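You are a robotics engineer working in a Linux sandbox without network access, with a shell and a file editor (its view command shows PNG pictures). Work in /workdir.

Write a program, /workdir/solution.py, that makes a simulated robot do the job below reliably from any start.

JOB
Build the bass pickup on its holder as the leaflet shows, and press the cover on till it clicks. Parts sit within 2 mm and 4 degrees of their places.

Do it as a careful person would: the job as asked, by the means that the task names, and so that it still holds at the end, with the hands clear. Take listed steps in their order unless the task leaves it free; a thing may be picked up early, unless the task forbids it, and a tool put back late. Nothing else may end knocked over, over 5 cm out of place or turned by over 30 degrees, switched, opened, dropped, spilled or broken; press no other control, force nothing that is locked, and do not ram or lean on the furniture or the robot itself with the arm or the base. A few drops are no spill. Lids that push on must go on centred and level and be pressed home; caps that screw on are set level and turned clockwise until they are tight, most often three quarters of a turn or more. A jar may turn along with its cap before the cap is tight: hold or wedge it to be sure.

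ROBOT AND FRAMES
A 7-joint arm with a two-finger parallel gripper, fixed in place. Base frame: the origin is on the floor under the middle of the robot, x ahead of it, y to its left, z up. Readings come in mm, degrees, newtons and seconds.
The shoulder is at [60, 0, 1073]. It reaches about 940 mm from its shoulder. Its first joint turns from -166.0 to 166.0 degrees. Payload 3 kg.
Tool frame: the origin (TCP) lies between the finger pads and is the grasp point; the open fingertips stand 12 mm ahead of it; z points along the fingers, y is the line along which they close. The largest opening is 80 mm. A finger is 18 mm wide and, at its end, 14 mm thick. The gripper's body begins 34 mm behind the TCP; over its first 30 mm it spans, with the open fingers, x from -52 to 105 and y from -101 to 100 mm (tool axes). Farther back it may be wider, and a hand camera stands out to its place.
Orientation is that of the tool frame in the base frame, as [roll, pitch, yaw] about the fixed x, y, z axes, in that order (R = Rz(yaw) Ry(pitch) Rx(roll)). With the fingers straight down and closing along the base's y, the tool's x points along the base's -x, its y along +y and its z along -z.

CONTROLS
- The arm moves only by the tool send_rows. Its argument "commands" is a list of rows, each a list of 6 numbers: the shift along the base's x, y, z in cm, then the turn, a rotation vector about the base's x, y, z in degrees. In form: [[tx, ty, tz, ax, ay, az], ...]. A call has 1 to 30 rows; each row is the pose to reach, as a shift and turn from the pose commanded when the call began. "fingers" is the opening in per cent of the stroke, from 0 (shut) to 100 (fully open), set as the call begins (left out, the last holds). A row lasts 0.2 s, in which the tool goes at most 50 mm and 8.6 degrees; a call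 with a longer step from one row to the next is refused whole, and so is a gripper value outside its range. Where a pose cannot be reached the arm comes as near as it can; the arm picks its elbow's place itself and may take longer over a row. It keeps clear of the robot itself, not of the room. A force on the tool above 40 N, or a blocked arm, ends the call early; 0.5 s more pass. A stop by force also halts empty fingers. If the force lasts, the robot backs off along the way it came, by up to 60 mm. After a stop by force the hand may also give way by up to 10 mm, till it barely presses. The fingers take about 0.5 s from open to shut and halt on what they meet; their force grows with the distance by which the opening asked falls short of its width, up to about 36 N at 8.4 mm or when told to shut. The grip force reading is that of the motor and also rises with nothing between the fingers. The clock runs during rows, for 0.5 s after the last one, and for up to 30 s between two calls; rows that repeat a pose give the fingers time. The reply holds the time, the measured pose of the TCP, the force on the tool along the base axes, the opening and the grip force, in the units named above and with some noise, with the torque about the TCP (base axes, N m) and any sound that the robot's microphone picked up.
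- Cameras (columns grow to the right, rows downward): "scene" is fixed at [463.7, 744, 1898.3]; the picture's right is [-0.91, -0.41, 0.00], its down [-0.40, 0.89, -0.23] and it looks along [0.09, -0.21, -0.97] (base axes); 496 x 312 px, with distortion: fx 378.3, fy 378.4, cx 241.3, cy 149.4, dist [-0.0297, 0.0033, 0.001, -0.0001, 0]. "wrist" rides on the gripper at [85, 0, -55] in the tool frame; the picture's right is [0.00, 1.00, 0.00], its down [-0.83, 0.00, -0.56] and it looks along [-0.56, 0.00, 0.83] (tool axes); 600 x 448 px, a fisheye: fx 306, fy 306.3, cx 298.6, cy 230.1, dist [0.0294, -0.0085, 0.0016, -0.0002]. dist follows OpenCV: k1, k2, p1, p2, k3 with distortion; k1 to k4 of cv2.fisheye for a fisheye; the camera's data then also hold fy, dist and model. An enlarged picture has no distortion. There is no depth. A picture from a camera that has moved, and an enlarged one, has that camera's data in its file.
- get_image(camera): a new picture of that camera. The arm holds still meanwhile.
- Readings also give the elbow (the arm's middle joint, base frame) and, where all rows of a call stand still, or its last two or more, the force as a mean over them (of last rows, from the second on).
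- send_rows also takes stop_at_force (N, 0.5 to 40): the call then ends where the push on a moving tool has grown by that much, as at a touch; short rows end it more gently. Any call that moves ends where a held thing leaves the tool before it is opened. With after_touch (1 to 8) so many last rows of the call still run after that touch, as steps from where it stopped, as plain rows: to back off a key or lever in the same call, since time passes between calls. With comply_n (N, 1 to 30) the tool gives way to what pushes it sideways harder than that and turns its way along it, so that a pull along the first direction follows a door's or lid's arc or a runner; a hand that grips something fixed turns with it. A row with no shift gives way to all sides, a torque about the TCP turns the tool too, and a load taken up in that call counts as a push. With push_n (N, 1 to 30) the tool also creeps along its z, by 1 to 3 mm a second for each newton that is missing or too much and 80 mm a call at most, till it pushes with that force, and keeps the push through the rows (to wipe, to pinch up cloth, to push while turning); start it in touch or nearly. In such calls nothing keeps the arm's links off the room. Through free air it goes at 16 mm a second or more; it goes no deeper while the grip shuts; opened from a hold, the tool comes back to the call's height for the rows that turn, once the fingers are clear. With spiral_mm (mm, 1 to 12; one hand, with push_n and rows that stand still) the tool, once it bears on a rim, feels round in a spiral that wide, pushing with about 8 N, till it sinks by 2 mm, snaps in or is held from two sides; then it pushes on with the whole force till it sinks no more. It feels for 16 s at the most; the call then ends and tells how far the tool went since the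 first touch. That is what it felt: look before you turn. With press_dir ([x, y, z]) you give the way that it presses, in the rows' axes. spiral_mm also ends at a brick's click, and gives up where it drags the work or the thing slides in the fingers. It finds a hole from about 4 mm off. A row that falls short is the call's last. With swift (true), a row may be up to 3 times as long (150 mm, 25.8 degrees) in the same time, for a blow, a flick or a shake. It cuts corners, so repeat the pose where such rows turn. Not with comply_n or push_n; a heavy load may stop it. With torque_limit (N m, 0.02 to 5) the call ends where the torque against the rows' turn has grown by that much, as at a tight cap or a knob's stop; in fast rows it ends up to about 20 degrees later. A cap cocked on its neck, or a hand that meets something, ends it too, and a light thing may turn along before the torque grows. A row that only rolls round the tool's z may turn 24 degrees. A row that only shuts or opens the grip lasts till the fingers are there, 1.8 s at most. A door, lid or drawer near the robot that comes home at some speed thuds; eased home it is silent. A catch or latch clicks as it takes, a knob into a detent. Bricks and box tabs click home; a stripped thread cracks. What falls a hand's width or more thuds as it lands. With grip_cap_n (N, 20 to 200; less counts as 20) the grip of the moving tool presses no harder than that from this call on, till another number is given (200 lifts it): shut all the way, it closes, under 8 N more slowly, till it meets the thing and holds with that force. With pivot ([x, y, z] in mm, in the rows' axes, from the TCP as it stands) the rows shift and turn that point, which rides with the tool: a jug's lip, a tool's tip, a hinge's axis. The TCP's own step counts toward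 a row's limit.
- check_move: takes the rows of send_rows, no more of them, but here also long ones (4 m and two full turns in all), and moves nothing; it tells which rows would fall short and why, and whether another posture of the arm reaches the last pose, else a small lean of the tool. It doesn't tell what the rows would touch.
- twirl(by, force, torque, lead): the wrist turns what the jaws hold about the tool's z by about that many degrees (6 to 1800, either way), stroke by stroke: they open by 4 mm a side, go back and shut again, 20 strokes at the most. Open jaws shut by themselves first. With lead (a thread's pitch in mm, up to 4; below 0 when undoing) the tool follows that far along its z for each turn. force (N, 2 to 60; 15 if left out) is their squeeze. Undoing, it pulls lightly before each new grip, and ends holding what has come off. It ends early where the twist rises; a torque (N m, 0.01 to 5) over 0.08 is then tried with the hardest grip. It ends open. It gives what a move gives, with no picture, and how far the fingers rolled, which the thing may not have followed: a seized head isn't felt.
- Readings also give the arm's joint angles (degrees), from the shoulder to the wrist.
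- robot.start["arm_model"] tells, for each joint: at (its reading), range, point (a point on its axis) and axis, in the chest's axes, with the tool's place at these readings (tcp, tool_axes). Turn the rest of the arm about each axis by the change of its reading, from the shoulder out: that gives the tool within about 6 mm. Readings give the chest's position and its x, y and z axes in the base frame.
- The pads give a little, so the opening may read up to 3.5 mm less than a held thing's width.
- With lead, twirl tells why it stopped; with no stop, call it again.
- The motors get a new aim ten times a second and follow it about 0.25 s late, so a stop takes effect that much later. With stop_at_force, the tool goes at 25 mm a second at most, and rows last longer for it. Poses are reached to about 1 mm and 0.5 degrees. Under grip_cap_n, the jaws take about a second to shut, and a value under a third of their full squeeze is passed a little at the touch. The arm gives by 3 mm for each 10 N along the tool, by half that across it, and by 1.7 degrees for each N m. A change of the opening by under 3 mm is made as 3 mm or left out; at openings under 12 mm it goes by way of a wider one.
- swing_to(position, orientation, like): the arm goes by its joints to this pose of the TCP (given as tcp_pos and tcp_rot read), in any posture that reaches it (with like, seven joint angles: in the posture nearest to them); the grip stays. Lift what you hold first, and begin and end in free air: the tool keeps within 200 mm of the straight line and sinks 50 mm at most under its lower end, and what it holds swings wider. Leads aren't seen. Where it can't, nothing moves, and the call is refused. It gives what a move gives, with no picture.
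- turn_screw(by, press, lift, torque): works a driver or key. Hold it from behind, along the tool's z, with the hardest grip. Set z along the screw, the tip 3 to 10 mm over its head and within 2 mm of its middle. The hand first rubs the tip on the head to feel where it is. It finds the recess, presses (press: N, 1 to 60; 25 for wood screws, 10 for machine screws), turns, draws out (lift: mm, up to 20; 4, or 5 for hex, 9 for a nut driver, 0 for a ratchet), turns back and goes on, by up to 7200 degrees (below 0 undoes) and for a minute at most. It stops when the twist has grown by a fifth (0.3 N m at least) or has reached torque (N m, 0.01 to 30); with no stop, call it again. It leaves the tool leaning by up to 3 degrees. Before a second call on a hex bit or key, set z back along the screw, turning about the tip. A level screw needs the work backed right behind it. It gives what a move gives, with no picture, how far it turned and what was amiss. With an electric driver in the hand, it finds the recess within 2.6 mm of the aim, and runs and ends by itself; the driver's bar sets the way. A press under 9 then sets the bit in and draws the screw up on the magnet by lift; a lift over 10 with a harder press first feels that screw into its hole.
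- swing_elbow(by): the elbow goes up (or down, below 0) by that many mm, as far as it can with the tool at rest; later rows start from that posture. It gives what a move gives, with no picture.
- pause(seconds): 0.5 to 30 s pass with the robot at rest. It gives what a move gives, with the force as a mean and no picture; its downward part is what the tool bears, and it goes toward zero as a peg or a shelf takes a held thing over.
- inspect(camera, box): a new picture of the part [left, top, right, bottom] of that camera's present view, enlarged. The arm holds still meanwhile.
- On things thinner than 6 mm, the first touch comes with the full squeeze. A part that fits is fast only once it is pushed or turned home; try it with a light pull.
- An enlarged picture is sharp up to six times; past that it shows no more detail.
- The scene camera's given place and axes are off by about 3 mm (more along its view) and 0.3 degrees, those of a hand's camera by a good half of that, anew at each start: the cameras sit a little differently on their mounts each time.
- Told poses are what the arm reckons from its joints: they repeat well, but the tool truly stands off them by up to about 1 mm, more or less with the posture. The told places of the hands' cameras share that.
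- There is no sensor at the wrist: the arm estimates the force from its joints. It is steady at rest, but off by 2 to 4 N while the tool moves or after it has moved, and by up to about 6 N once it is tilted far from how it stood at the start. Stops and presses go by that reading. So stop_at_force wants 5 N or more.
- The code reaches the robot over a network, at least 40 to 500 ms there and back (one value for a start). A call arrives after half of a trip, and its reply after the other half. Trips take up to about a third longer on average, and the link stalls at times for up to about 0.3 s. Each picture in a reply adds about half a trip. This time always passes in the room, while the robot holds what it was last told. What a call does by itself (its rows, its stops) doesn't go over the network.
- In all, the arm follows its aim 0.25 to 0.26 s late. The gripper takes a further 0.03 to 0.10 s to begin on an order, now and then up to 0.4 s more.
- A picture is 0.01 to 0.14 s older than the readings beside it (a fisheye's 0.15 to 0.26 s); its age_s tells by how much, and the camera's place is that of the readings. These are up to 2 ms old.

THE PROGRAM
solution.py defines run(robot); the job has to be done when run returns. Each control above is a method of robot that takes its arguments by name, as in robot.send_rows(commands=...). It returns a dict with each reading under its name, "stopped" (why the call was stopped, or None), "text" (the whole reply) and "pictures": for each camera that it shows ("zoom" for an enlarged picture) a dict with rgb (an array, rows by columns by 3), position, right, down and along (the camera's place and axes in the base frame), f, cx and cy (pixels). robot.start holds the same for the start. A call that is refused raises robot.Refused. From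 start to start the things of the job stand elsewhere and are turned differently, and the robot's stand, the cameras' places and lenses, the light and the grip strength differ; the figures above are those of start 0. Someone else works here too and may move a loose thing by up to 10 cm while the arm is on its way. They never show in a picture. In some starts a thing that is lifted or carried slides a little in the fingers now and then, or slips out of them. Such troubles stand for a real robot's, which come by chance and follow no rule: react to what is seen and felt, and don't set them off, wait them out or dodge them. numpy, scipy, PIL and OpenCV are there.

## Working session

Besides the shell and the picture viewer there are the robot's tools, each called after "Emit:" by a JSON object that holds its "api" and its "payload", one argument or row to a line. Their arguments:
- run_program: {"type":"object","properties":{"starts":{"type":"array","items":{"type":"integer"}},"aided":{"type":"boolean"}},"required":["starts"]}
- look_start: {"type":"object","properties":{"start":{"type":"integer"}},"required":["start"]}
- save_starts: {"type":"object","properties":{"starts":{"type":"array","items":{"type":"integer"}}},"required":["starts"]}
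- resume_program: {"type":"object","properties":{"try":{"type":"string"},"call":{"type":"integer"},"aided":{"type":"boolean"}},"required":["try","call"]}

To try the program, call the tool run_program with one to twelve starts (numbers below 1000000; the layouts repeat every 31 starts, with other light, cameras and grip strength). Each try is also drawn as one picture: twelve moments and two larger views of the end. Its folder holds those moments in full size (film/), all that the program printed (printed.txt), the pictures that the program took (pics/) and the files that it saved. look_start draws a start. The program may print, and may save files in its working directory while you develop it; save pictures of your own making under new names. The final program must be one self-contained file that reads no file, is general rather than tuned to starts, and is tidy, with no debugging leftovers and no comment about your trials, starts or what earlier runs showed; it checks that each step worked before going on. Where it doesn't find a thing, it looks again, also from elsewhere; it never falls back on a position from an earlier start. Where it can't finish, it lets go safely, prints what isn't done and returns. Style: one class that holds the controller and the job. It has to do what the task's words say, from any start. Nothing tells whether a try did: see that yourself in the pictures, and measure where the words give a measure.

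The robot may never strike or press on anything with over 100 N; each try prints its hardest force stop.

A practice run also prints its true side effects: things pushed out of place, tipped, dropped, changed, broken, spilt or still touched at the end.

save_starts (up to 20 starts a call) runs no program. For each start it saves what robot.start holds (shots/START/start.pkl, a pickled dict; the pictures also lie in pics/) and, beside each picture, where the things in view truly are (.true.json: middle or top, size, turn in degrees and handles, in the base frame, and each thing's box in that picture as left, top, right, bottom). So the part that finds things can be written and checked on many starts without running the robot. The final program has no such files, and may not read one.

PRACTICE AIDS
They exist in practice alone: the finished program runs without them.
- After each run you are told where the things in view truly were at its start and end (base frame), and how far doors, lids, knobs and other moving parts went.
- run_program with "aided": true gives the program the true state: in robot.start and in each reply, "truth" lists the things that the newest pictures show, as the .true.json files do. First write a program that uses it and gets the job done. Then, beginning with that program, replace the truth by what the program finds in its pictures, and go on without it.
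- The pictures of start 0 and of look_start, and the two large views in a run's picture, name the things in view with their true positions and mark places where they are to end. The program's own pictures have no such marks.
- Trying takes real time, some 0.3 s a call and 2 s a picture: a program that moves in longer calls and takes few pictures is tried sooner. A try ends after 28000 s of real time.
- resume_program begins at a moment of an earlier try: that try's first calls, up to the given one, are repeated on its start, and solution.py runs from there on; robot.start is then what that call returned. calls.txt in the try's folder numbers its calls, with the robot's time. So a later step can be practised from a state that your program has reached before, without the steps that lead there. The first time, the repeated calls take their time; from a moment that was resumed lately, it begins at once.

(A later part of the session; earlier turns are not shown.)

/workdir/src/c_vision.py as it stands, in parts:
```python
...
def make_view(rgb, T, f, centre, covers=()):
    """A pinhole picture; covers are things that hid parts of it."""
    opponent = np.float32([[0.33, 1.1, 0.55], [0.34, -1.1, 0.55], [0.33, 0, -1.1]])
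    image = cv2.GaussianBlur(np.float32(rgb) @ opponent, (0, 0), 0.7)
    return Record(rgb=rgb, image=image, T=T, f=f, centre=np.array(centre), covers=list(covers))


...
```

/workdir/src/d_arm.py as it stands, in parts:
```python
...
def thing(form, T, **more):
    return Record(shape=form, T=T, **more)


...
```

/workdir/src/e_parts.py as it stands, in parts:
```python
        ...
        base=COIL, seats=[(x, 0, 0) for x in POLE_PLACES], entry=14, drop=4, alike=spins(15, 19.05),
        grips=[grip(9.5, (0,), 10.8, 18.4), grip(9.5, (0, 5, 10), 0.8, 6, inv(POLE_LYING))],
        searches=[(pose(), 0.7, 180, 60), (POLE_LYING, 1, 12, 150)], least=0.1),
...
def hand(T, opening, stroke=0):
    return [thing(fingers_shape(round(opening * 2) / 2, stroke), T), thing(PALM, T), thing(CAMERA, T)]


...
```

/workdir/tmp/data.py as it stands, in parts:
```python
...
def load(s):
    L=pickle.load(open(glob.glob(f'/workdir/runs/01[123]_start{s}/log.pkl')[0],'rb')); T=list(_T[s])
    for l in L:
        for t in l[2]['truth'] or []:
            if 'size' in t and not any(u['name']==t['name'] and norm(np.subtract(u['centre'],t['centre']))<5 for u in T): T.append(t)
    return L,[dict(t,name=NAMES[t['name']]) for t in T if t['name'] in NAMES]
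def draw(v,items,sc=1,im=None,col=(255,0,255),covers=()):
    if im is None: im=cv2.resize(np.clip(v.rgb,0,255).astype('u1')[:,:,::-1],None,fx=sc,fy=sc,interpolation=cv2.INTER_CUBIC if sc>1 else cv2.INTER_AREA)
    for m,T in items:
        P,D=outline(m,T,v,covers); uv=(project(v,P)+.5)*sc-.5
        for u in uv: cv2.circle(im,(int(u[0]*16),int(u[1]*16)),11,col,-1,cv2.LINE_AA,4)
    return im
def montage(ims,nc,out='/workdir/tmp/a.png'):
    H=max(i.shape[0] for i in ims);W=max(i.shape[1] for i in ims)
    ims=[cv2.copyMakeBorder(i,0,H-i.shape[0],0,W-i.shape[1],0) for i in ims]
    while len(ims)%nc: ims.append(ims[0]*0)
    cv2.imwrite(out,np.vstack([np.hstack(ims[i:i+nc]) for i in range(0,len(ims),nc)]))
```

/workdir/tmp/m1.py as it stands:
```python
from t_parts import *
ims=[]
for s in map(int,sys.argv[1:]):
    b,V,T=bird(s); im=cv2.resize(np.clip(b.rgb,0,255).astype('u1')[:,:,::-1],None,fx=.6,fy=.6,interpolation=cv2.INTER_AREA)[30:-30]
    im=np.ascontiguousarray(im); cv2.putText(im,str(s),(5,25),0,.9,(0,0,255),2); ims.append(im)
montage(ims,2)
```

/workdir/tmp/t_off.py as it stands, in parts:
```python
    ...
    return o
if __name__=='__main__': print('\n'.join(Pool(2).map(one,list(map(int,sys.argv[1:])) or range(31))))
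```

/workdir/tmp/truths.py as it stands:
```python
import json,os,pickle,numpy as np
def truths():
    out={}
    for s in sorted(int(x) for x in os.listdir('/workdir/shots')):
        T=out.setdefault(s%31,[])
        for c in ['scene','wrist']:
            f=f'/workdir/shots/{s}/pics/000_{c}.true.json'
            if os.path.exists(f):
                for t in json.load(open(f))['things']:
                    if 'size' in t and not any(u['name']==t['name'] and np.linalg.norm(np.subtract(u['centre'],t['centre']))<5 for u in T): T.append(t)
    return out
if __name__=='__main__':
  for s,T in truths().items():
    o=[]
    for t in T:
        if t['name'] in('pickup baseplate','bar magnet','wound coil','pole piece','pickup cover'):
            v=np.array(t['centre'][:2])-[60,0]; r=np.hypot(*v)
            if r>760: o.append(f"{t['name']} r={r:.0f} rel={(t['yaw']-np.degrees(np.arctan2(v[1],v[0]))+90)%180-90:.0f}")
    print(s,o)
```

```bash
cd /workdir && sed -i 's/grips=\[grip(9.5, (0,), 10.8, 18.4)/grips=[grip(9.5, (0, -3, 3, -6, 6), 10.8, 18.4)/' src/e_parts.py && cd tmp && python m1.py 1 6 && (time python t_plan.py)
```

```text
0 | coi NONE0 | pol p41 c2.9 sw-55 n21 | cov p20 c1.7 sw-68 n11 11s
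1 14s
2 11s
3 | coi p-0 c1.2 sw-55 n21 | pol p20 c1.4 sw0 n11 11s
4 | coi p28 c6.6 sw-68 n12 | pol p0 c1.0 sw0 n21 | cov p20 c1.9 sw-55 n11 13s
5 | cov p10 c4.9 sw40 n11 10s
6 | coi NONE0 | pol p52 c3.8 sw-78 nX1 | cov NONE0 10s
7 | pol p20 c1.4 sw0 n11 | cov NONE0 12s
8 | mag p-0 c0.9 sw0 n21 | coi p28 c2.5 sw-68 n21 | pol NONE18 | cov p20 c1.6 sw0 n11 10s
9 | mag NONE7 | coi p41 c7.4 sw-20 n21 12s
10 11s
11 | pol p20 c1.3 sw0 n11 | pol p-0 c1.2 sw-40 n21 | cov NONE0 11s
12 | coi p20 c2.7 sw0 n11 | pol p20 c1.7 sw0 n11 | cov NONE0 10s
14 | pol p20 c1.4 sw0 n11 | pol p20 c1.4 sw0 n11 | cov NONE0 9s
15 | mag NONE0 11s
16 | pol p0 c1.1 sw20 n21 12s
17 | bas NONE0 10s
18 | mag NONE8 11s
19 | mag NONE0 | coi NONE0 10s
20 | bas NONE0 | pol p28 c2.2 sw0 n11 | pol NONE21 | cov p28 c2.6 sw-68 n21 10s
21 | pol p20 c1.4 sw0 n11 11s
22 11s
23 | mag p35 c2.0 sw0 n11 11s
24 | bas NONE0 | mag NONE23 12s
25 | mag p20 c2.0 sw0 n12 | coi NONE0 | pol p-0 c1.0 sw-20 n21 10s
26 | coi p20 c2.3 sw-68 n21 | cov p35 c3.0 sw-68 n22 12s
27 | mag NONE17 | coi NONE0 | pol p20 c1.4 sw0 n11 | pol p-0 c1.3 sw-55 n21 | pol NONE13 | cov NONE0 10s
28 | bas p10 c2.5 sw-68 nX1 | mag NONE2 | coi p28 c2.0 sw-78 n11 | pol p20 c1.7 sw-78 n11 | pol p10 c1.4 sw-20 n21 | cov p35 c3.3 sw-78 nX1 12s
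29 | cov NONE0 11s
30 | mag p20 c1.9 sw-55 n21 | pol p20 c1.7 sw-20 n11 | pol p20 c2.1 sw0 n11 | pol p20 c1.7 sw0 n11 | cov p35 c3.7 sw-78 n31 10s
real	2m55.993s
user	5m26.330s
sys	0m4.656s
```

Emit:
{"api": "run_program", "payload": {
  "starts": [3,21]
}}

```text
start 3: the program ran to its end; ended at 353 s after 291 calls; force stops 0; side effects: none; picture: runs/015_start3/film.png
truly, at the start (base frame, mm): pickup baseplate middle [311.0, 563.0, 919.0], turned 24.0 degrees; bar magnet middle [492.0, 537.0, 903.0], turned -176.0 degrees; wound coil middle [622.0, 491.0, 907.0], turned -22.0 degrees; pole piece middle [616.0, 403.0, 909.0], turned -10.0 degrees; pole piece middle [558.0, 438.0, 909.0], turned -63.0 degrees; pole piece middle [413.0, 328.0, 909.0], turned 110.0 degrees; pole piece middle [472.0, 343.0, 909.0], turned 115.0 degrees; pickup cover middle [723.0, 366.0, 912.0], turned 172.0 degrees; leaflet middle [455.0, 208.0, 1033.0], turned 180.0 degrees; pickup parts board middle [326.0, 468.0, 908.0], turned -174.0 degrees
truly, at the end (base frame, mm): pickup baseplate middle [465.0, 462.0, 930.0], turned 0.0 degrees; wound coil middle [465.0, 463.0, 937.0], turned 0.0 degrees; pole piece middle [498.0, 462.0, 949.0], turned 49.0 degrees; pole piece middle [478.0, 463.0, 949.0], turned -77.0 degrees; pole piece middle [436.0, 463.0, 940.0], turned 37.0 degrees; pole piece middle [455.0, 463.0, 940.0], turned 54.0 degrees; pickup cover middle [465.0, 463.0, 947.0], turned 180.0 degrees; pickup parts board middle [326.0, 468.0, 908.0], turned -174.0 degrees; leaflet middle [455.0, 208.0, 1033.0], turned 180.0 degrees; blue bar clamp handle middle [459.0, 609.0, 747.0], turned to -0.0 degrees (shut 0.0, open 360.0); blue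 bar clamp pad middle [554.0, 609.0, 747.0], slid to -0.0 (shut 0.0, open 25.0); blue bar clamp jaw middle [515.0, 609.0, 734.0], slid to 0.0 (shut 0.0, open 420.0); fret spacing card middle [849.0, 451.0, 902.0], turned 118.0 degrees; blue bar clamp middle [640.0, 609.0, 734.0], turned 180.0 degrees; grey bar clamp handle middle [439.0, 619.0, 608.0], turned to 0.0 degrees (shut 0.0, open 360.0); outer handscrew handle middle [845.0, 273.0, 926.0], turned to -0.0 degrees (shut 0.0, open 360.0)
truly, parts that move: blue bar clamp handle turns from 0 (shut) to 360 (open) degrees: -0 at the start, -0 to -0 on the way, -0 at the end; blue bar clamp jaw slides from 0 (shut) to 420 (open) mm: 0 at the start, 0 to 0 on the way, 0 at the end; blue bar clamp pad slides from 0 (shut) to 25 (open) mm: -0 at the start, -0 to -0 on the way, -0 at the end; grey bar clamp handle turns from 0 (shut) to 360 (open) degrees: 0 at the start, 0 to 0 on the way, 0 at the end; grey bar clamp jaw slides from 0 (shut) to 420 (open) mm: 0 at the start, 0 to 0 on the way, 0 at the end; outer handscrew handle turns from 0 (shut) to 360 (open) degrees: -0 at the start, -0 to -0 on the way, -0 at the end; handscrew jaw turns from -12 (shut) to 38 (open) degrees: -0 at the start, -0 to -0 on the way, -0 at the end; inner handscrew handle turns from 0 (shut) to 360 (open) degrees: -0 at the start, -0 to -0 on the way, -0 at the end
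-1.8  8. ] ['chest position: [-0.2, -0.1, 1072.9]', 'chest axes: [[1.0, 0.0, 0.0002], [0.0, 1.0, 0.0002], [-0.0002, -0.0002, 1.0]]']
342   send 3 [ 0.  0. -2.  0.  0.  0.] {} err [-0.1   0.2   5.1   0.1   0.   -0.08] z 957.6 F [-0.2 -2.1  9.7] w 29.8 
press 12.132432114222183 [-0.2 -2.1  9.7] ['chest position: [-0.2, -0.1, 1072.9]', 'chest axes: [[1.0, 0.0, 0.0002], [0.0, 1.0, 0.0002], [-0.0002, -0.0002, 1.0]]']
343   send 3 [ 0.  0. -2.  0.  0.  0.] {} err [-0.1   0.2   6.9   0.1  -0.1  -0.08] z 957.4 F [-1.1 -3.1 13.3] w 29.8 
press 11.932432114222138 [-1.1 -3.1 13.3] ['chest position: [-0.3, -0.2, 1072.9]', 'chest axes: [[1.0, 0.0, 0.0003], [0.0, 1.0, 0.0003], [-0.0003, -0.0003, 1.0]]']
344   send 3 [ 0.  0. -2.  0.  0.  0.] {} err [ 0.    0.3   8.4   0.2  -0.1  -0.17] z 956.9 F [-1.9 -4.1 16.9] w 29.8 
press 11.432432114222138 [-1.9 -4.1 16.9] ['chest position: [-0.3, -0.3, 1072.9]', 'chest axes: [[1.0, 0.0, 0.0004], [0.0, 1.0, 0.0004], [-0.0004, -0.0004, 1.0]]']
345   send 3 [ 0.  0. -2.  0.  0.  0.] {} err [ 0.    0.3  10.1   0.2  -0.2  -0.17] z 956.6 F [-2.8 -5.3 20.5] w 29.8 
press 11.132432114222183 [-2.8 -5.3 20.5] ['chest position: [-0.4, -0.3, 1072.9]', 'chest axes: [[1.0, 0.0, 0.0004], [0.0, 1.0, 0.0005], [-0.0004, -0.0005, 1.0]]']
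346   send 3 [ 0.  0. -2.  0.  0.  0.] {} err [ 0.3   0.3  11.7   0.2  -0.1  -0.17] z 956.2 F [-3.3 -5.9 22.2] w 29.8 
press 10.732432114222206 [-3.3 -5.9 22.2] ['chest position: [-0.5, -0.4, 1072.9]', 'chest axes: [[1.0, 0.0, 0.0005], [0.0, 1.0, 0.0005], [-0.0005, -0.0005, 1.0]]']
348   send 3 [ 0.  0. -2.  0.  0.  0.] {} err [ 0.2   0.4  13.3   0.3  -0.3  -0.15] z 955.8 F [-4.5 -7.3 25.9] w 29.8 
press 10.332432114222115 [-4.5 -7.3 25.9] ['chest position: [-0.8, -0.6, 1073.0]', 'chest axes: [[1.0, 0.0, 0.0006], [0.0, 1.0, 0.0006], [-0.0006, -0.0006, 1.0]]']
349   send 1 [ 0.2   0.4  13.3   0.3  -0.3  -0.15] {} err [ 0.  -0.1  0.5  0.  -0.2 -0. ] z 956.3 F [ 0.7 -0.8  2.7] w 29.8 
350   send 2 [0. 0. 0. 0. 0. 0.] {'fingers': 45.99999999999999} err [-0.2  0.  -0.4  0.  -0.2 -0. ] z 955.4 F [ 1.1 -0.4  1.5] w 37.0 
351   send 4 [ 0.  0. 25.  0.  0.  0.] {} err [-0.2  0.6 -0.4  0.  -0.2 -0. ] z 980.4 F [-0.3  0.  -0.5] w 37.0 
353   send 3 [ 0.  0. 15.  0.  0.  0.] {'fingers': 100} err [-0.1   0.3  -0.6  -0.1  -0.1  -0.02] z 995.2 F [ 1.4 -0.6  0.3] w 80.0 
353  fit#87 cover v[68] n1 0.19 [463.4 460.5 925.0 h179.5 t2.0] d [-0.84 -0.7   1.62  1.91 -0.98 -0.58] 0.0s
seated [0. 0. 0. 0. 0. 0.]
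real 543s cpu 35s views 69

start 21: the program ran to its end; ended at 381 s after 304 calls; force stops 0; side effects: none; picture: runs/015_start21/film.png
truly, at the start (base frame, mm): pickup baseplate middle [343.0, 456.0, 925.0], turned 83.0 degrees; bar magnet middle [429.0, 553.0, 903.0], turned -66.0 degrees; wound coil middle [601.0, 414.0, 907.0], turned -94.0 degrees; pole piece middle [625.0, 350.0, 909.0], turned -46.0 degrees; pole piece middle [437.0, 410.0, 909.0], turned -31.0 degrees; pole piece middle [367.0, 322.0, 909.0], turned -178.0 degrees; pole piece middle [479.0, 565.0, 909.0], turned -84.0 degrees; pickup cover middle [590.0, 524.0, 912.0], turned -106.0 degrees; pickup parts board middle [329.0, 480.0, 908.0], turned 174.0 degrees; leaflet middle [455.0, 208.0, 1033.0], turned 180.0 degrees
truly, at the end (base frame, mm): pickup baseplate middle [465.0, 461.0, 930.0], turned 0.0 degrees; bar magnet middle [463.0, 461.0, 929.0], turned -1.0 degrees; wound coil middle [468.0, 544.0, 907.0], turned -9.0 degrees; pole piece middle [499.0, 464.0, 939.0], turned 14.0 degrees; pole piece middle [439.0, 463.0, 943.0], turned 58.0 degrees; pole piece middle [459.0, 465.0, 942.0], turned -104.0 degrees; pole piece middle [479.0, 565.0, 909.0], turned -84.0 degrees; pickup cover middle [590.0, 524.0, 912.0], turned -106.0 degrees; leaflet middle [455.0, 208.0, 1033.0], turned 180.0 degrees; pickup parts board middle [329.0, 480.0, 908.0], turned 174.0 degrees
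truly, parts that move: blue bar clamp handle turns from 0 (shut) to 360 (open) degrees: -0 at the start, -0 to -0 on the way, -0 at the end; blue bar clamp jaw slides from 0 (shut) to 420 (open) mm: 0 at the start, 0 to 0 on the way, 0 at the end; blue bar clamp pad slides from 0 (shut) to 25 (open) mm: -0 at the start, -0 to -0 on the way, -0 at the end; grey bar clamp handle turns from 0 (shut) to 360 (open) degrees: 0 at the start, 0 to 0 on the way, 0 at the end; grey bar clamp jaw slides from 0 (shut) to 420 (open) mm: 0 at the start, 0 to 0 on the way, 0 at the end; grey bar clamp pad slides from 0 (shut) to 25 (open) mm: 0 at the start, 0 to 0 on the way, 0 at the end; outer handscrew handle turns from 0 (shut) to 360 (open) degrees: -0 at the start, -0 to -0 on the way, -0 at the end; handscrew jaw turns from -12 (shut) to 38 (open) degrees: -0 at the start, -0 to -0 on the way, -0 at the end
0, -20.0, 86.0, 12.0, 62.0, 92.0])
360   send 2 [0. 0. 0. 0. 0. 0.] {'fingers': 100.0} err [-0.09  0.06  0.31 -0.19 -0.05 -0.07] z 1269.8 F [ 0.4 -1.1  0.8] w 80.0 
362   swing True [479.4 565.2 977.3 h135.0 t180.0] [ 69.  34. -20.  86.  12.  62.  92.] off [-1.  2.] room [85.] 
362  fit#79 pole p v[82] n8 0.71 [480.2 564.0 899.1 h-0.5 t0.5] d [ 0.82 -1.15 -0.43 -0.41 -0.27 -0.48] 0.0s
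362 plan pole piece ('[480.1 564.2 921.9 h164.5 t179.5]', [0.0, 0.0, 22.8], 0.65, 19.5, [53.0, 32.0, 0.0, 86.0, -1.0, 62.0, 69.0])
365   send 2 [0. 0. 0. 0. 0. 0.] {'fingers': 100.0} err [-0.18  0.02 -0.3   0.07 -0.07  0.  ] z 977.0 F [ 0.8 -1.1  0.4] w 80.0 
367   swing True [480.1 564.2 976.9 h164.5 t179.5] [53. 32.  0. 86. -1. 62. 69.] off [-0.  1.] room [73.] 
367  fit#80 pole p v[83] n8 0.79 [480.2 565.4 899.9 h-0.3 t0.6] d [-0.02  1.34  0.81  0.27 -0.35  0.19] 0.0s
367 plan pole piece ('[479.9 565.4 922.7 h164.7 t179.4]', [0.0, 0.0, 22.8], 0.52, 19.5, [54.0, 32.0, 0.0, 86.0, -1.0, 61.0, 69.0])
370   send 3 [ -0.16   1.23 -30.19   0.27  -0.35   0.19] {'fingers': 49.375} err [ 0.27 -0.33  0.32  0.15 -0.11 -0.31] z 947.0 F [ 0.2 -1.3  0.1] w 40.0 
370  fit#81 pole p v[83, 84] n1 0.52 [480.0 565.5 900.2 h164.9 t0.8] d [-0.18  0.08  0.35  0.06 -0.21  0.21] 0.0s
371   send 2 [-0.27  0.05 -3.65  0.06 -0.21  0.21] {'fingers': 24.375} err [ 0.23 -0.28 -0.52 -0.01  0.13 -0.02] z 942.5 F [-0.8 -1.5  0.5] w 20.1 
373   send 7 [  0.   0. -20.  -0.   0.  -0.] {'stop_at_force': 6} err [ 0.43  0.12  3.08 -0.01  0.13 -0.02] z 926.1 F [-1.6 -1.7  6. ] w 20.1 
374   send 2 [0. 0. 0. 0. 0. 0.] {'fingers': 24.375} err [ 0.43  0.12  2.98  0.02  0.23 -0.02] z 926.0 F [-1.5 -1.6  5.9] w 20.1 
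376   send 3 [ 0.  0. 55.  0.  0.  0.] {} err [ 0.03 -0.18 -0.42  0.09  0.1  -0.02] z 977.6 F [ 0.5 -1.1 -0.9] w 20.1 
377   send 2 [0. 0. 0. 0. 0. 0.] {'fingers': 100.0} err [ 0.13 -0.18 -0.32  0.09  0.1  -0.02] z 977.7 F [ 0.2 -1.4 -0.5] w 80.0 
380   swing True [510.2 402.8 1269.5 h104.9 t160.0] [ 98.   9. -68.  88.  27.  84. 104.] off [-3.  4.] room [172.] 
381 survey cover[589.9 523.8 900.0 h74.0 t0.1]0.54 pole [479.5 565.1 899.5 h-0.0 t0.0]0.34
Traceback (most recent call last):
  File "/workdir/tmp/wrap.py", line 37, in run
    try: G['run'](robot)
         ~~~~~~~~^^^^^^^
  File "program.py", line 1075, in run
    PickupBuilder(robot).build()
    ~~~~~~~~~~~~~~~~~~~~~~~~~~^^
  File "program.py", line 1067, in build
    raise RuntimeError("no luck")
RuntimeError: no luck
real 566s cpu 68s views 89
```

```bash
cd /workdir && grep -v '^press' runs/015_start3/printed.txt | cut -c1-210 | sed -e 's/  */ /g' -e "s/chest axes.*//" | head -95
```

```text
1 send 3 [ 0. 0. 107.5 0. 0. 0. ] {'fingers': 100} err [ 0. 0.2 0.2 0.1 -0.1 -0. ] z 1310.2 F [ 0. -0.9 -2.3] w 80.0 
4 swing True [523.5 463.6 1309.5 h120.0 t160.0] [ 38. 22. 0. 55. 20. 99. 102.] off [ 2. -3.] room [235.] 
5 fixtures ['[464.3 461.7 900.1 h-0.1 t0.0]', '[325.2 466.3 899.9 h-173.9 t0.0]', '[454.7 307.6 900.1 h-179.8 t60.0]'] [ 0.9 -1.19 -0.51]
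11 send 2 [0. 0. 0. 0. 0. 0.] {'fingers': 100.0} err [-0.06 -0.05 -0.03 -0.08 -0.26 -0.07] z 1309.5 F [ 1.6 -1.4 0.2] w 80.0 
14 swing True [510.4 403.4 1269.5 h104.9 t160.0] [ 98. 9. -68. 87. 28. 84. 104.] off [-3. 4.] room [172.] 
15 survey cover[720.6 365.1 900.1 h171.8 t0.1]0.59 pole [412.3 327.0 899.5 h-0.0 t0.0]0.72 pole [615.2 401.6 899.5 h0.0 t0.0]0.71 pole [557.4 436.6 899.5 h0.0 t0.0]0.70 pole [471.3 341.9 899.5 h0.0 t0.0]0.70 co
15 plan baseplate ('[294.3 549.5 931.6 h-156.2 t180.0]', [21.8, 0.0, 14.6], 1.42, 26.9, [86.0, 14.0, -20.0, 114.0, 6.0, 53.0, 39.0])
20 send 2 [0. 0. 0. 0. 0. 0.] {'fingers': 100.0} err [-0.31 0.13 -0.33 0.05 -0.18 -0.17] z 1269.2 F [ 2.6 0. -0.4] w 80.0 
23 swing True [294.3 549.5 986.6 h-156.2 t180.0] [ 86. 14. -20. 114. 6. 53. 39.] off [-1. 2.] room [159.] 
23 fit#0 basepl v[7] n36 0.60 [310.6 558.8 909.9 h23.6 t12.9] d [ -3.68 0.53 -7.13 -12.83 -1.14 0.24] 0.2s
23 plan baseplate ('[290.3 553.3 925.7 h-156.4 t167.1]', [21.8, 0.0, 14.6], 1.36, 26.9, [87.0, 21.0, -20.0, 103.0, 1.0, 68.0, 43.0])
24 send 2 [0. 0. 0. 0. 0. 0.] {'fingers': 100.0} err [-0.08 0.12 -0.11 -0.18 0.16 0.02] z 986.5 F [ 1.8 -0.6 -0.3] w 80.0 
26 swing True [290.3 553.3 980.7 h-156.4 t167.1] [ 87. 21. -20. 103. 1. 68. 43.] off [-2. 2.] room [145.] 
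26 fit#1 basepl v[8] n36 0.64 [311.1 558.9 909.6 h23.9 t12.7] d [ 0.51 0.12 -0.28 0.15 -0.05 0.3 ] 0.2s
26 plan baseplate ('[330.6 570.9 922.3 h-156.1 t167.3]', [-21.8, 0.0, 14.6], 1.31, 26.9, [66.0, 26.0, 0.0, 95.0, -7.0, 71.0, 45.0])
27 send 2 [0. 0. 0. 0. 0. 0.] {'fingers': 100.0} err [0.17 0.15 0.02 0.16 0.17 0.1 ] z 980.7 F [ 1.3 -0.3 -0.7] w 80.0 
29 swing True [330.6 570.9 977.3 h-156.1 t167.3] [66. 26. 0. 95. -7. 71. 45.] off [-1. 1.] room [105.] 
29 fit#2 basepl v[9] n36 0.63 [311.6 559.0 910.0 h23.8 t12.8] d [ 0.52 0.11 0.38 -0.08 0. -0.06] 0.2s
29 plan baseplate ('[331.2 571.0 922.7 h-156.2 t167.2]', [-21.8, 0.0, 14.6], 1.2, 26.9, [66.0, 26.0, 0.0, 94.0, -7.0, 71.0, 45.0])
30 send 3 [ 0.53 0.1 -30.64 -0.08 0. -0.06] {'fingers': 58.62499999999999} err [-0.55 0.16 0.41 -0.1 0.14 -0.03] z 947.1 F [ 0.1 0.1 -0.3] w 47.0 
30 fit#3 basepl v[9, 10] n1 0.36 [311.4 559.0 909.5 h-156.0 t12.9] d [-0.16 0.01 -0.44 -0.08 -0.02 0.17] 0.0s
32 send 2 [-0.2 0.09 -4.45 -0.08 -0.02 0.17] {'fingers': 33.62499999999999} err [-0.15 -0.23 0.16 -0.11 0.11 -0.19] z 942.4 F [ 1.1 -1.6 0.7] w 27.1 
34 send 7 [ 0. 0. -20. -0. 0. 0.] {'stop_at_force': 6} err [ 0.45 0.17 1.06 -0.02 0.15 -0.2 ] z 923.3 F [ 0.2 -1.1 2.2] w 27.1 
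35 send 1 [0. 0. 0. 0. 0. 0.] {'fingers': 0} err [ 0.55 0.27 1.16 0.02 0.06 -0.2 ] z 923.4 F [ 0.2 -1.3 3.1] w 16.0 
36 send 2 [0. 0. 8. 0. 0. 0.] {} err [ 0.35 -0.43 -0.54 -0.11 0.11 -0.19] z 929.7 F [ 1.2 0.4 -0.8] w 16.0 
37 send 3 [ 0. 0. 47.97 0. 0. 0. ] {} err [ 0.35 -0.03 0.09 0.02 0.06 -0.2 ] z 978.3 F [ 1.2 0. -0.4] w 16.0 
39 swing True [486.5 460.8 964.6 h179.9 t180.0] [ 47. 20. 0. 108. -0. 52. 47.] off [-0. 0.] room [128.] 
41 send 2 [ 0.53 -0.23 1.18 0.06 0.09 -0.18] {} err [-0.35 0.57 0.16 0.05 0.01 0.07] z 965.9 F [-0.2 -1.1 -1. ] w 16.0 
41 fit#4 basepl v[11] n12 0.58 [464.1 460.7 950.5 h178.9 t0.5] d [-0.28 -0.61 0.37 0.29 -0.42 -1.06] 0.1s
41 fit#5 holder v[11] n1 0.38 [464.1 460.9 899.5 h0.0 t0.0] d [-0.65 0.1 -0.48 -0.01 -0.02 0.1 ] 0.0s
43 send 2 [ -0.29 1.26 -17.01 -0.3 0.4 1.16] {} err [ 0.14 0.41 0.06 -0.06 0.11 0.01] z 948.8 F [ 1.1 0.7 -1.1] w 16.0 
43 fit#6 basepl v[12] n12 0.59 [463.8 461.4 934.3 h180.0 t1.1] d [-0.34 0.09 0.74 -0.69 0.64 -0.04] 0.1s
43 fit#7 holder v[12] n1 0.70 [465.0 460.4 898.1 h-0.1 t0.1] d [ 0.96 -0.49 -1.35 -0.01 0.12 -0.1 ] 0.0s
44 send 2 [ 1.21 -0.78 -4.37 0.68 -0.52 -0.06] {} err [-0.07 0.09 0.23 -0.33 0.14 -0.03] z 944.6 F [ 0.1 -0.5 -0.5] w 16.0 
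46 send 7 [ 0. 0. -10. 0. 0. 0.] {'stop_at_force': 6} err [-0.27 -0.01 1.33 0.17 0.15 -0.03] z 935.7 F [ 0.4 -0.5 3.2] w 16.0 
left 0.8344268586121188 [ 0.4 -0.5 3.2] 
47 send 2 [0. 0. 0. 0. 0. 0.] {'fingers': 28.624999999999996} err [-0.17 -0.01 1.23 0.08 0.05 -0.03] z 935.6 F [ 1.1 -0.1 3.6] w 22.9 
48 send 4 [ 0. 0. 25. 0. 0. 0.] {} err [ 0.03 -0.01 -0.17 0.07 0.15 -0.03] z 959.2 F [ 1.2 0.9 -0.8] w 22.9 
50 send 3 [ 0. 0. 15. 0. 0. 0.] {'fingers': 100} err [ 0.23 0.09 -0.57 0.07 0.15 -0.03] z 973.8 F [ 0.8 -1. 0.1] w 79.8 
50 fit#8 basepl v[13] n1 0.60 [464.7 460.8 920.7 h179.9 t0.2] d [-0.4 0.35 0.59 0.16 -0.16 -0.05] 0.0s
seated [-0.4 0.35 0.59 0.16 -0.16 -0.05]
50 plan magnet ('[492.3 535.6 912.8 h-175.5 t180.0]', [0.0, 0.0, 12.8], 0.58, 22.5, [51.0, 30.0, 0.0, 91.0, 0.0, 59.0, 47.0])
51 send 2 [0. 0. 0. 0. 0. 0.] {'fingers': 100.0} err [ 0.13 0.09 -0.57 0.07 0.15 -0.03] z 973.8 F [ 0.8 -0.8 0.1] w 79.8 
53 swing True [492.3 535.6 967.8 h-175.5 t180.0] [51. 30. 0. 91. 0. 59. 47.] off [ 1. -1.] room [83.] 
53 fit#9 magnet v[14] n36 0.83 [490.8 535.4 899.3 h4.4 t1.3] d [-1.42 -0.22 -0.73 -1.3 0.28 -0.06] 0.1s
53 plan magnet ('[490.9 535.7 912.1 h-175.6 t178.7]', [0.0, 0.0, 12.8], 1.08, 22.5, [51.0, 31.0, 0.0, 90.0, -1.0, 60.0, 47.0])
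55 send 3 [ -1.36 0.08 -31.74 -1.3 0.28 -0.06] {'fingers': 53.125} err [ 0.3 0.38 0.13 0.27 0.04 -0. ] z 936.2 F [1.2 0.1 0. ] w 42.8 
55 fit#10 magnet v[14, 15] n1 0.42 [490.1 535.4 900.6 h-175.5 t1.3] d [-0.74 -0.01 1.31 0.81 0.9 0.09] 0.0s
56 send 2 [-0.54 -0.2 -2.69 0.81 0.9 0.09] {'fingers': 28.125} err [-0.35 0.38 0.23 -0.01 0.08 -0.1 ] z 933.6 F [ 1.6 -0.1 0. ] w 22.9 
58 send 7 [ 0. 0. -20. -0. -0. 0.] {'stop_at_force': 6} err [-0.35 0.08 0.03 -0.01 0.08 -0.1 ] z 913.4 F [ 1.7 -0.7 0.9] w 22.9 
59 send 1 [0. 0. 0. 0. 0. 0.] {'fingers': 0} err [-0.35 0.08 -0.07 -0.01 0.08 -0.1 ] z 913.3 F [ 1.5 -0.8 0.7] w 11.3 
60 send 2 [0. 0. 8. 0. 0. 0.] {} err [ 0.05 0.28 0.23 -0.01 0.08 -0.1 ] z 921.6 F [ 1.7 0.2 -1.5] w 11.3 
61 send 3 [ 0. 0. 50.02 0. 0. 0. ] {} err [-0.25 0.18 0.21 -0.01 0.08 -0.1 ] z 971.6 F [ 0.6 0.1 -1.1] w 11.3 
63 swing True [464.7 460.7 960.0 h179.9 t179.8] [ 49. 18. 0. 112. 0. 50. 49.] off [ 1. -1.] room [132.] 
64 send 2 [-0.34 0.11 -0.08 -0. 0.08 -0.1 ] {} err [-0.21 0.05 -0.04 0.27 -0.12 0.14] z 959.9 F [2.6 0.8 0. ] w 11.3 
64 fit#11 magnet v[16] n12 0.58 [466.3 460.4 945.9 h-179.6 t1.5] d [ 1.83 -0.5 -1.26 0.49 -1.02 0.37] 0.0s
64 fit#12 basepl v[16] n1 0.62 [464.9 460.7 920.8 h179.7 t0.1] d [ 0.19 -0.1 0.03 -0. 0.06 -0.19] 0.0s
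65 send 2 [ -1.36 0.55 -14.67 -0.5 1.09 -0.57] {} err [-0.35 0.6 -0.47 0.17 -0.1 0.11] z 944.8 F [ 1.7 -0.5 0.1] w 11.3 
65 fit#13 magnet v[17] n12 0.57 [465.4 461.3 931.6 h179.8 t2.9] d [ 0.86 0.01 0.87 -0.1 -2.82 0.01] 0.0s
65 fit#14 basepl v[17] n1 0.78 [464.6 460.7 920.8 h179.8 t0.1] d [-0.21 0.02 0.03 -0.02 0.05 0.11] 0.0s
67 send 2 [-0.41 -0.02 -3.21 0.09 2.88 0.1 ] {} err [-0.54 0.52 0.74 0.23 0.02 0.2 ] z 942.8 F [ 1. -0.2 -0.6] w 11.3 
68 send 3 [ 0.54 -0.52 -0.74 -0.23 -0.02 -0.2 ] {} err [-0.18 0.14 0.19 -0.05 0.05 -0.17] z 941.5 F [ 0.5 -0.4 0.2] w 11.3 
69 send 3 [-0.36 0.38 0.56 0.27 -0.03 0.37] {} err [ 0.28 -0.34 0.33 0.18 0.07 0.03] z 942.2 F [ 1.1 -0.7 -0.8] w 11.3 
70 send 3 [-0.46 0.48 -0.14 -0.23 -0.02 -0.2 ] {} err [ 0.14 0.67 0.17 -0.09 0.09 0.16] z 941.9 F [ 1.3 -0.2 0.4] w 11.3 
72 send 3 [ 0.14 -1.02 0.16 0.27 -0.03 -0.13] {} err [ 0.4 0.59 0.71 0.04 0.01 -0.03] z 942.6 F [ 1.6 -0.4 -0.2] w 11.3 
74 send 5 [ 0. 0. -6.5 0. 0. 0. ] {'stop_at_force': 6} err [0. 0. 0. 0. 0. 0.] z 938.3 F [ 0.7 -0.2 1.4] w 11.3 stopped in row 5: the force on the tool changed by as much as was aske
left 2.24299889914289 [ 0.7 -0.2 1.4] stopped in row 5: the force on the tool changed by as much as was asked; the commanded pose now lies on the row's line, as far along as the tool got
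75 send 3 [-0.56 0.48 22.26 -0.13 0.08 0.19] {} err [-1.04 -0.58 0.04 0.13 0.02 -0.19] z 960.6 F [ 0.7 -0.7 -0.4] w 11.3 
75 fit#15 magnet v[18] n12 0.73 [463.1 460.2 946.5 h179.0 t2.6] d [-0.54 0.05 -0.86 -0.07 2.55 -0.58] 0.0s
75 fit#16 basepl v[18] n1 0.61 [464.9 460.4 920.8 h179.6 t0.2] d [ 0.25 -0.29 0.02 -0.01 0.06 -0.18] 0.0s
76 send 2 [ 0.18 -0.37 -15.2 0.06 -2.49 0.4 ] {} err [-1.02 0.28 0.14 -0.06 0.12 0.31] z 945.5 F [ 1.4 -0.3 0.4] w 11.3 
76 fit#17 magnet v[19] n12 0.56 [464.7 460.6 930.0 h-179.5 t0.5] d [ 0.86 -0.04 -1.39 0.08 -0.71 0.63] 0.0s
76 fit#18 basepl v[19] n1 0.79 [464.3 460.5 920.8 h179.8 t0.2] d [-0.56 0.08 -0.02 -0.02 0.02 0.19] 0.0s
78 send 2 [-1.22 0.18 -1.09 -0.09 0.73 -0.44] {} err [-0.8 -0.2 -0.07 0.04 -0.12 0.25] z 944.2 F [ 1.1 -0.6 -0.4] w 11.3 
79 send 3 [ 0.8 0.2 0.07 -0.04 0.12 -0.25] {} err [-1.2 -0.19 0.16 0.18 -0.23 -0.01] z 944.5 F [ 1. -0.1 -0.5] w 11.3 
80 send 3 [ 0.4 -0. -0.23 -0.14 0.12 0.26] {} err [-0.59 -0.19 -0. 0.03 -0.05 0.15] z 944.1 F [ 1. -0.6 -0.4] w 11.3 
81 send 3 [-0.6 -0. 0.17 0.15 -0.19 -0.16] {} err [-1.19 0.02 0.03 -0.13 0.14 0.3 ] z 944.3 F [ 1.7 -0.1 -0.8] w 11.3 
83 send 3 [ 0.6 -0.2 -0.03 0.15 -0.19 -0.16] {} err [-0.89 0.02 -0.04 -0.39 -0.17 -0.04] z 944.2 F [0.9 0.2 0.3] w 11.3 
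84 send 5 [ 0. 0. -6.5 0. 0. 0. ] {'stop_at_force': 6} err [-0.79 0.22 0.16 -0.29 -0.17 -0.04] z 937.9 F [ 0.6 -0.5 -0.2] w 11.3 
left -0.36765279029009434 [ 0.6 -0.5 -0.2] 
85 send 2 [0. 0. 0. 0. 0. 0.] {'fingers': 23.125} err [-0.79 0.12 0.26 0.21 -0.18 -0.06] z 938.0 F [ 1.3 -1.2 -0.5] w 18.3 
87 send 4 [ 0. 0. 25. 0. 0. 0.] {} err [-0.99 0.22 -0.24 0.21 -0.18 -0.06] z 962.5 F [ 0.2 -0.4 -2.3] w 18.3 
88 send 3 [ 0. 0. 15. 0. 0. 0.] {'fingers': 100} err [-0.99 0.32 0.06 0.11 -0.18 -0.06] z 977.8 F [ 0.7 -0.4 -0.8] w 80.0 
88 fit#19 magnet v[20] n1 0.82 [464.0 460.6 922.9 h179.1 t0.1] d [-0.3 0.15 0.11 0.04 -0.14 -0.73] 0.0s
seated [-0.3 0.15 0.11 0.04 -0.14 -0.73]
88 plan coil ('[621.6 489.9 912.8 h157.9 t179.9]', [0.0, 0.0, 12.8], 1.18, 35, [74.0, 56.0, -55.0, 69.0, 44.0, 76.0, 44.0])
90 send 2 [0. 0. 0. 0. 0. 0.] {'fingers': 100.0} err [-0.99 0.32 -0.04 0.11 -0.18 -0.06] z 977.7 F [ 0.8 -0.4 -0.9] w 80.0 
92 swing True [573.0 439.3 960.7 h160.2 t172.5] [ 61. 35. -28. 88. 22. 68. 47.] off [ 0. -0.] room [78.] 
93 swing True [621.6 489.9 967.8 h157.9 t179.9] [ 74. 56. -55. 69. 44. 76. 44.] off [-2. 4.] room [52.] 
93 fit#20 coil v[21] n36 0.63 [621.7 490.5 898.8 h157.9 t0.1] d [ 0.08 0.62 -1.25 0.01 -0.12 -0.02] 0.2s
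93 plan coil ('[621.7 490.5 911.6 h157.9 t179.9]', [0.0, 0.0, 12.8], 1.2, 35, [74.0, 56.0, -55.0, 69.0, 44.0, 76.0, 44.0])
95 send 3 [ 0.05 0.61 -32.25 0.01 -0.12 -0.02] {'fingers': 68.75} err [ 0.01 -0.01 -0.39 0.11 0.24 0.07] z 935.2 F [ 0. -0.6 0.4] w 55.0 
95 fit#21 coil v[21, 22] n1 0.36 [622.0 490.3 898.9 h157.8 t1.0] d [ 0.25 -0.25 0.08 -0.68 -0.62 -0.09] 0.0s
96 send 2 [ 0.11 -0.1 -3.92 -0.68 -0.62 -0.09] {'fingers': 43.75} err [-0.01 -0.41 0.53 0.18 0.14 0.05] z 932.2 F [ 0.1 -1. -0.5] w 35.1 
98 send 7 [ 0. 0. -20. 0. -0. 0.] {'stop_at_force': 6} err [ 0.29 -0.31 0.43 0.27 0.1 0.16] z 912.1 F [ 0.3 -0.8 1.5] w 34.9 
```

View /workdir/runs/015_start3/film.png

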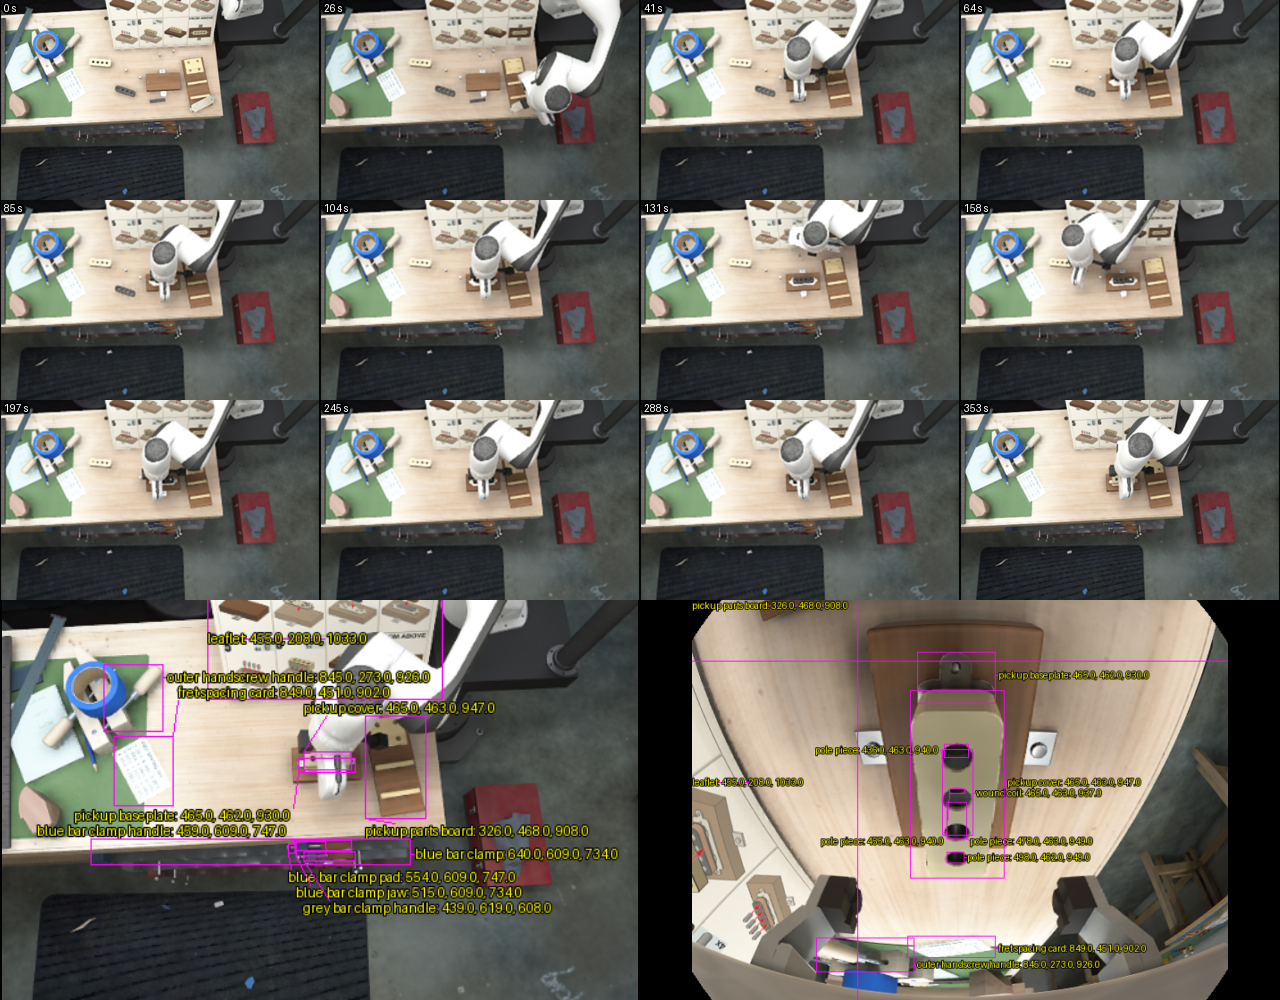

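```bash
cd /workdir && cat > tmp/show.py <<'E'
# show.py run ncols scale fit... (vN = plain view)
from data import *
FORM={f.name:f for f in (PLATE,MAGNET,COIL,POLE,COVER,HOLDER,BOARD,LEAFLET)}
def loadrun(r):
    d=pickle.load(open(glob.glob(f'/workdir/runs/{r}/log.pkl')[0],'rb'))
    def view(k):
        v=d['views'][k]; V=make_view(v['rgb'],v['T'],v['f'],v['centre'],hand(v['tool'],v['opening'])[:2]); V.tool=v['tool']; V.opening=v['opening']; return V
    return d,view
def label(im,t): cv2.putText(im,t,(5,20),0,.6,(0,0,255),2); return im
if __name__=='__main__':
    d,view=loadrun(sys.argv[1]); sc=float(sys.argv[3]); ims=[]
    for a in sys.argv[4:]:
        if a[0]=='v': ims.append(label(draw(view(int(a[1:])),[],sc),a)); continue
        im=None
        for n,col in zip(a.split('+'),[(255,0,255),(0,255,0),(255,255,0)]):
            f=d['log'][int(n)]; v=view(f['views'][-1])
            im=draw(v,[(FORM[f['name']],f['T'])],sc,im,col,[thing(FORM[n_],T) for n_,T in f['covers']])
        ims.append(label(im,a))
    montage(ims,int(sys.argv[2]))
E
grep -E 'fit#|left|seated' runs/015_start3/printed.txt | sed -n '28,75p' | cut -c1-130 | sed -e 's/  */ /g'; cd tmp; python show.py 015_start3 3 0.9 3 4+5 6+7 10 11+12 13+14
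```

```text
105 fit#22 coil v[23] n12 0.64 [464.7 459.5 957.8 h179.8 t1.2] d [ 0.51 -0.85 0.28 0.65 0.79 0.06] 0.1s
105 fit#23 basepl v[23] n1 0.42 [464.4 460.4 921.0 h179.4 t0.2] d [ 0.08 -0.12 0.18 -0.07 0.02 -0.37] 0.0s
107 fit#24 coil v[24] n12 0.65 [464.3 460.7 941.0 h179.3 t0.3] d [-0.09 -0.14 -0.21 -0.17 0.09 -0.01] 0.1s
107 fit#25 basepl v[24] n1 0.79 [464.5 460.4 921.0 h179.6 t0.2] d [ 0.09 0.03 0.07 -0.01 0. 0.22] 0.0s
left 0.2165900551641471 [ 0.8 -0.2 0.5] chest axes: [[1.0, 0.0, 0.0], [0.0, 1.0, 0.0], [0.0, 0.0, 1.0]]
114 fit#26 coil v[25] n1 0.78 [464.2 460.9 928.9 h179.8 t0.1] d [-0.3 0.49 -0.14 -0.03 -0.1 0.14] 0.0s
seated [-0.3 0.49 -0.14 -0.03 -0.1 0.14]
120 fit#27 pole p v[26] n8 0.72 [412.9 325.7 898.7 h-0.1 t0.2] d [ 0.57 -1.24 -0.78 0.21 -0.12 -0.05] 0.0s
124 fit#28 pole p v[26, 27] n1 0.60 [412.8 325.7 899.2 h-105.1 t0.4] d [-0.06 -0.07 0.45 0.22 -0.01 -0.06] 0.0s
135 fit#29 pole p v[28] n12 0.57 [437.9 460.6 961.9 h179.9 t0.4] d [ 2.25 -0.43 -0.9 0.53 -0.09 0. ] 0.0s
135 fit#30 coil v[28] n1 0.77 [464.2 460.9 929.1 h179.8 t0.1] d [0. 0.04 0.15 0. 0.01 0.07] 0.0s
136 fit#31 pole p v[29] n12 0.86 [435.1 461.4 947.0 h179.9 t0.1] d [-0.17 -0.08 0.24 0.03 0.01 -0. ] 0.0s
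136 fit#32 coil v[29] n1 0.73 [464.0 460.9 929.2 h179.9 t0.0] d [-0.19 -0.03 0.16 0.01 -0.03 0.04] 0.0s
left -0.6143636668671206 [ 1.6 -0.5 -0.7] chest axes: [[1.0, 0.0, 0.0], [0.0, 1.0, 0.0], [0.0, 0.0, 1.0]]
148 fit#33 pole p v[30] n1 0.52 [435.7 461.8 929.0 h180.0 t0.1] d [ 0.17 0.85 -0.22 -0.01 0.01 0.07] 0.0s
seated [ 0.17 0.85 -0.22 -0.01 0.01 0.07]
154 fit#34 pole p v[31] n8 0.74 [615.5 401.6 898.9 h-0.1 t0.2] d [ 0.29 -0.01 -0.57 0.07 0.18 -0.13] 0.0s
158 fit#35 pole p v[31, 32] n1 0.58 [616.6 401.2 897.7 h165.1 t0.4] d [ 1.13 -0.4 -1.27 -0.22 -0.52 0.19] 0.0s
169 fit#36 pole p v[33] n12 0.67 [492.8 460.6 963.5 h179.9 t0.3] d [-0.13 -0.3 0.9 0.32 0.37 -0. ] 0.0s
169 fit#37 coil v[33] n1 0.80 [464.1 461.2 929.2 h179.7 t0.1] d [ 0. 0.32 -0.05 -0.01 0.04 -0.17] 0.0s
170 fit#38 pole p v[34] n12 0.74 [492.4 461.5 947.1 h179.9 t0.1] d [-0.11 -0.03 0.16 -0.26 -0.2 0. ] 0.0s
170 fit#39 coil v[34] n1 0.85 [464.0 461.3 929.3 h179.7 t0.1] d [-0.06 0.05 0.13 0. -0. -0.03] 0.0s
left 8.854695171302751 [ 1.7 -1.1 1.4] stopped in row 5: the force on the tool changed by as much as was asked; the commanded pos
179 fit#40 pole p v[35] n12 0.73 [492.2 460.5 963.5 h179.9 t0.4] d [-0.23 0.04 0.15 -0.14 0.18 -0. ] 0.0s
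179 fit#41 coil v[35] n1 0.78 [464.0 461.2 929.3 h179.7 t0.1] d [ 0.03 -0.09 -0.01 0. 0.02 0.05] 0.0s
181 fit#42 pole p v[36] n12 0.76 [492.6 459.9 946.8 h179.9 t0.1] d [ 0.32 -0.05 0.12 0.02 -0.13 0. ] 0.0s
181 fit#43 coil v[36] n1 0.86 [463.9 461.1 929.2 h179.8 t0.1] d [-0.08 -0.08 -0.08 0. 0.01 0.01] 0.0s
left 9.132764887440885 [ 0.5 -0.5 1.3] stopped in row 6: the force on the tool changed by as much as was asked; the commanded pos
190 fit#44 pole p v[37] n12 0.74 [492.2 460.0 963.1 h180.0 t0.7] d [-0.19 -0.16 -0.28 0.15 0.2 -0. ] 0.0s
190 fit#45 coil v[37] n1 0.79 [464.1 461.2 929.1 h179.7 t0.1] d [ 0.16 0.08 -0.08 -0. 0.03 -0.01] 0.0s
192 fit#46 pole p v[38] n12 0.76 [492.6 460.6 947.5 h180.0 t0.2] d [ 0.26 0.11 0.1 -0.2 -0.12 0. ] 0.0s
192 fit#47 coil v[38] n1 0.84 [464.1 461.2 929.2 h179.7 t0.2] d [ 0.06 0.03 0.02 0. 0.01 -0.04] 0.0s
left 9.222531980161648 [1.8 0.2 1.2] stopped in row 5: the force on the tool changed by as much as was asked; the commanded pose n
198 fit#48 pole p v[39] n12 0.73 [492.4 460.6 962.7 h179.5 t0.3] d [-0.1 0.12 -0.09 -0.12 0.03 0. ] 0.0s
198 fit#49 coil v[39] n1 0.78 [464.2 461.4 929.1 h179.8 t0.2] d [ 0.08 0.22 -0.05 -0.01 0.02 0.05] 0.0s
200 fit#50 pole p v[40] n12 0.73 [492.5 460.7 947.1 h179.5 t0.6] d [-0.01 -0.41 0.28 0.39 0.15 -0. ] 0.0s
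200 fit#51 coil v[40] n1 0.86 [464.2 461.2 929.2 h179.8 t0.2] d [-0.04 -0.25 0.13 0. -0. 0.02] 0.0s
left 9.549452028475685 [ 1.3 -1.6 1. ] stopped in row 5: the force on the tool changed by as much as was asked; the commanded pos
208 fit#52 pole p v[41] n1 0.20 [492.0 461.2 928.5 h179.7 t0.1] d [-0.73 0.09 -0.66 -0.02 -0.1 -0.1 ] 0.0s
seated [0. 0. 0. 0. 0. 0.]
213 fit#53 pole p v[42] n8 0.77 [558.1 436.5 897.9 h-0.2 t0.6] d [ 0.75 -0.13 -1.58 -0.13 -0.54 -0.16] 0.0s
218 fit#54 pole p v[42, 43] n1 0.45 [557.0 436.5 899.9 h179.8 t1.1] d [-1.12 0.02 1.97 -0.12 -0.48 -0.01] 0.0s
229 fit#55 pole p v[44] n12 0.66 [474.9 460.7 962.0 h179.6 t1.4] d [ 1.42 -0.32 -1.35 0.55 0.93 -0.01] 0.0s
229 fit#56 coil v[44] n1 0.82 [464.2 461.5 929.2 h179.9 t0.2] d [-0.02 0.29 -0.06 -0.01 0.01 0.08] 0.0s
230 fit#57 pole p v[45] n12 0.72 [473.6 461.3 946.9 h-179.9 t0.4] d [ 0.49 -0.11 -0.07 -0.32 0.01 -0. ] 0.0s
230 fit#58 coil v[45] n1 0.88 [464.1 461.2 929.1 h179.9 t0.2] d [-0.09 -0.22 -0.09 0. 0. 0.02] 0.0s
left 9.563595837096386 [ 0.8 -0.7 1.1] stopped in row 5: the force on the tool changed by as much as was asked; the commanded pos
239 fit#59 pole p v[46] n12 0.77 [473.1 460.6 962.5 h179.5 t0.3] d [-0.1 -0.14 0.03 -0.21 -0.03 -0. ] 0.0s
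```

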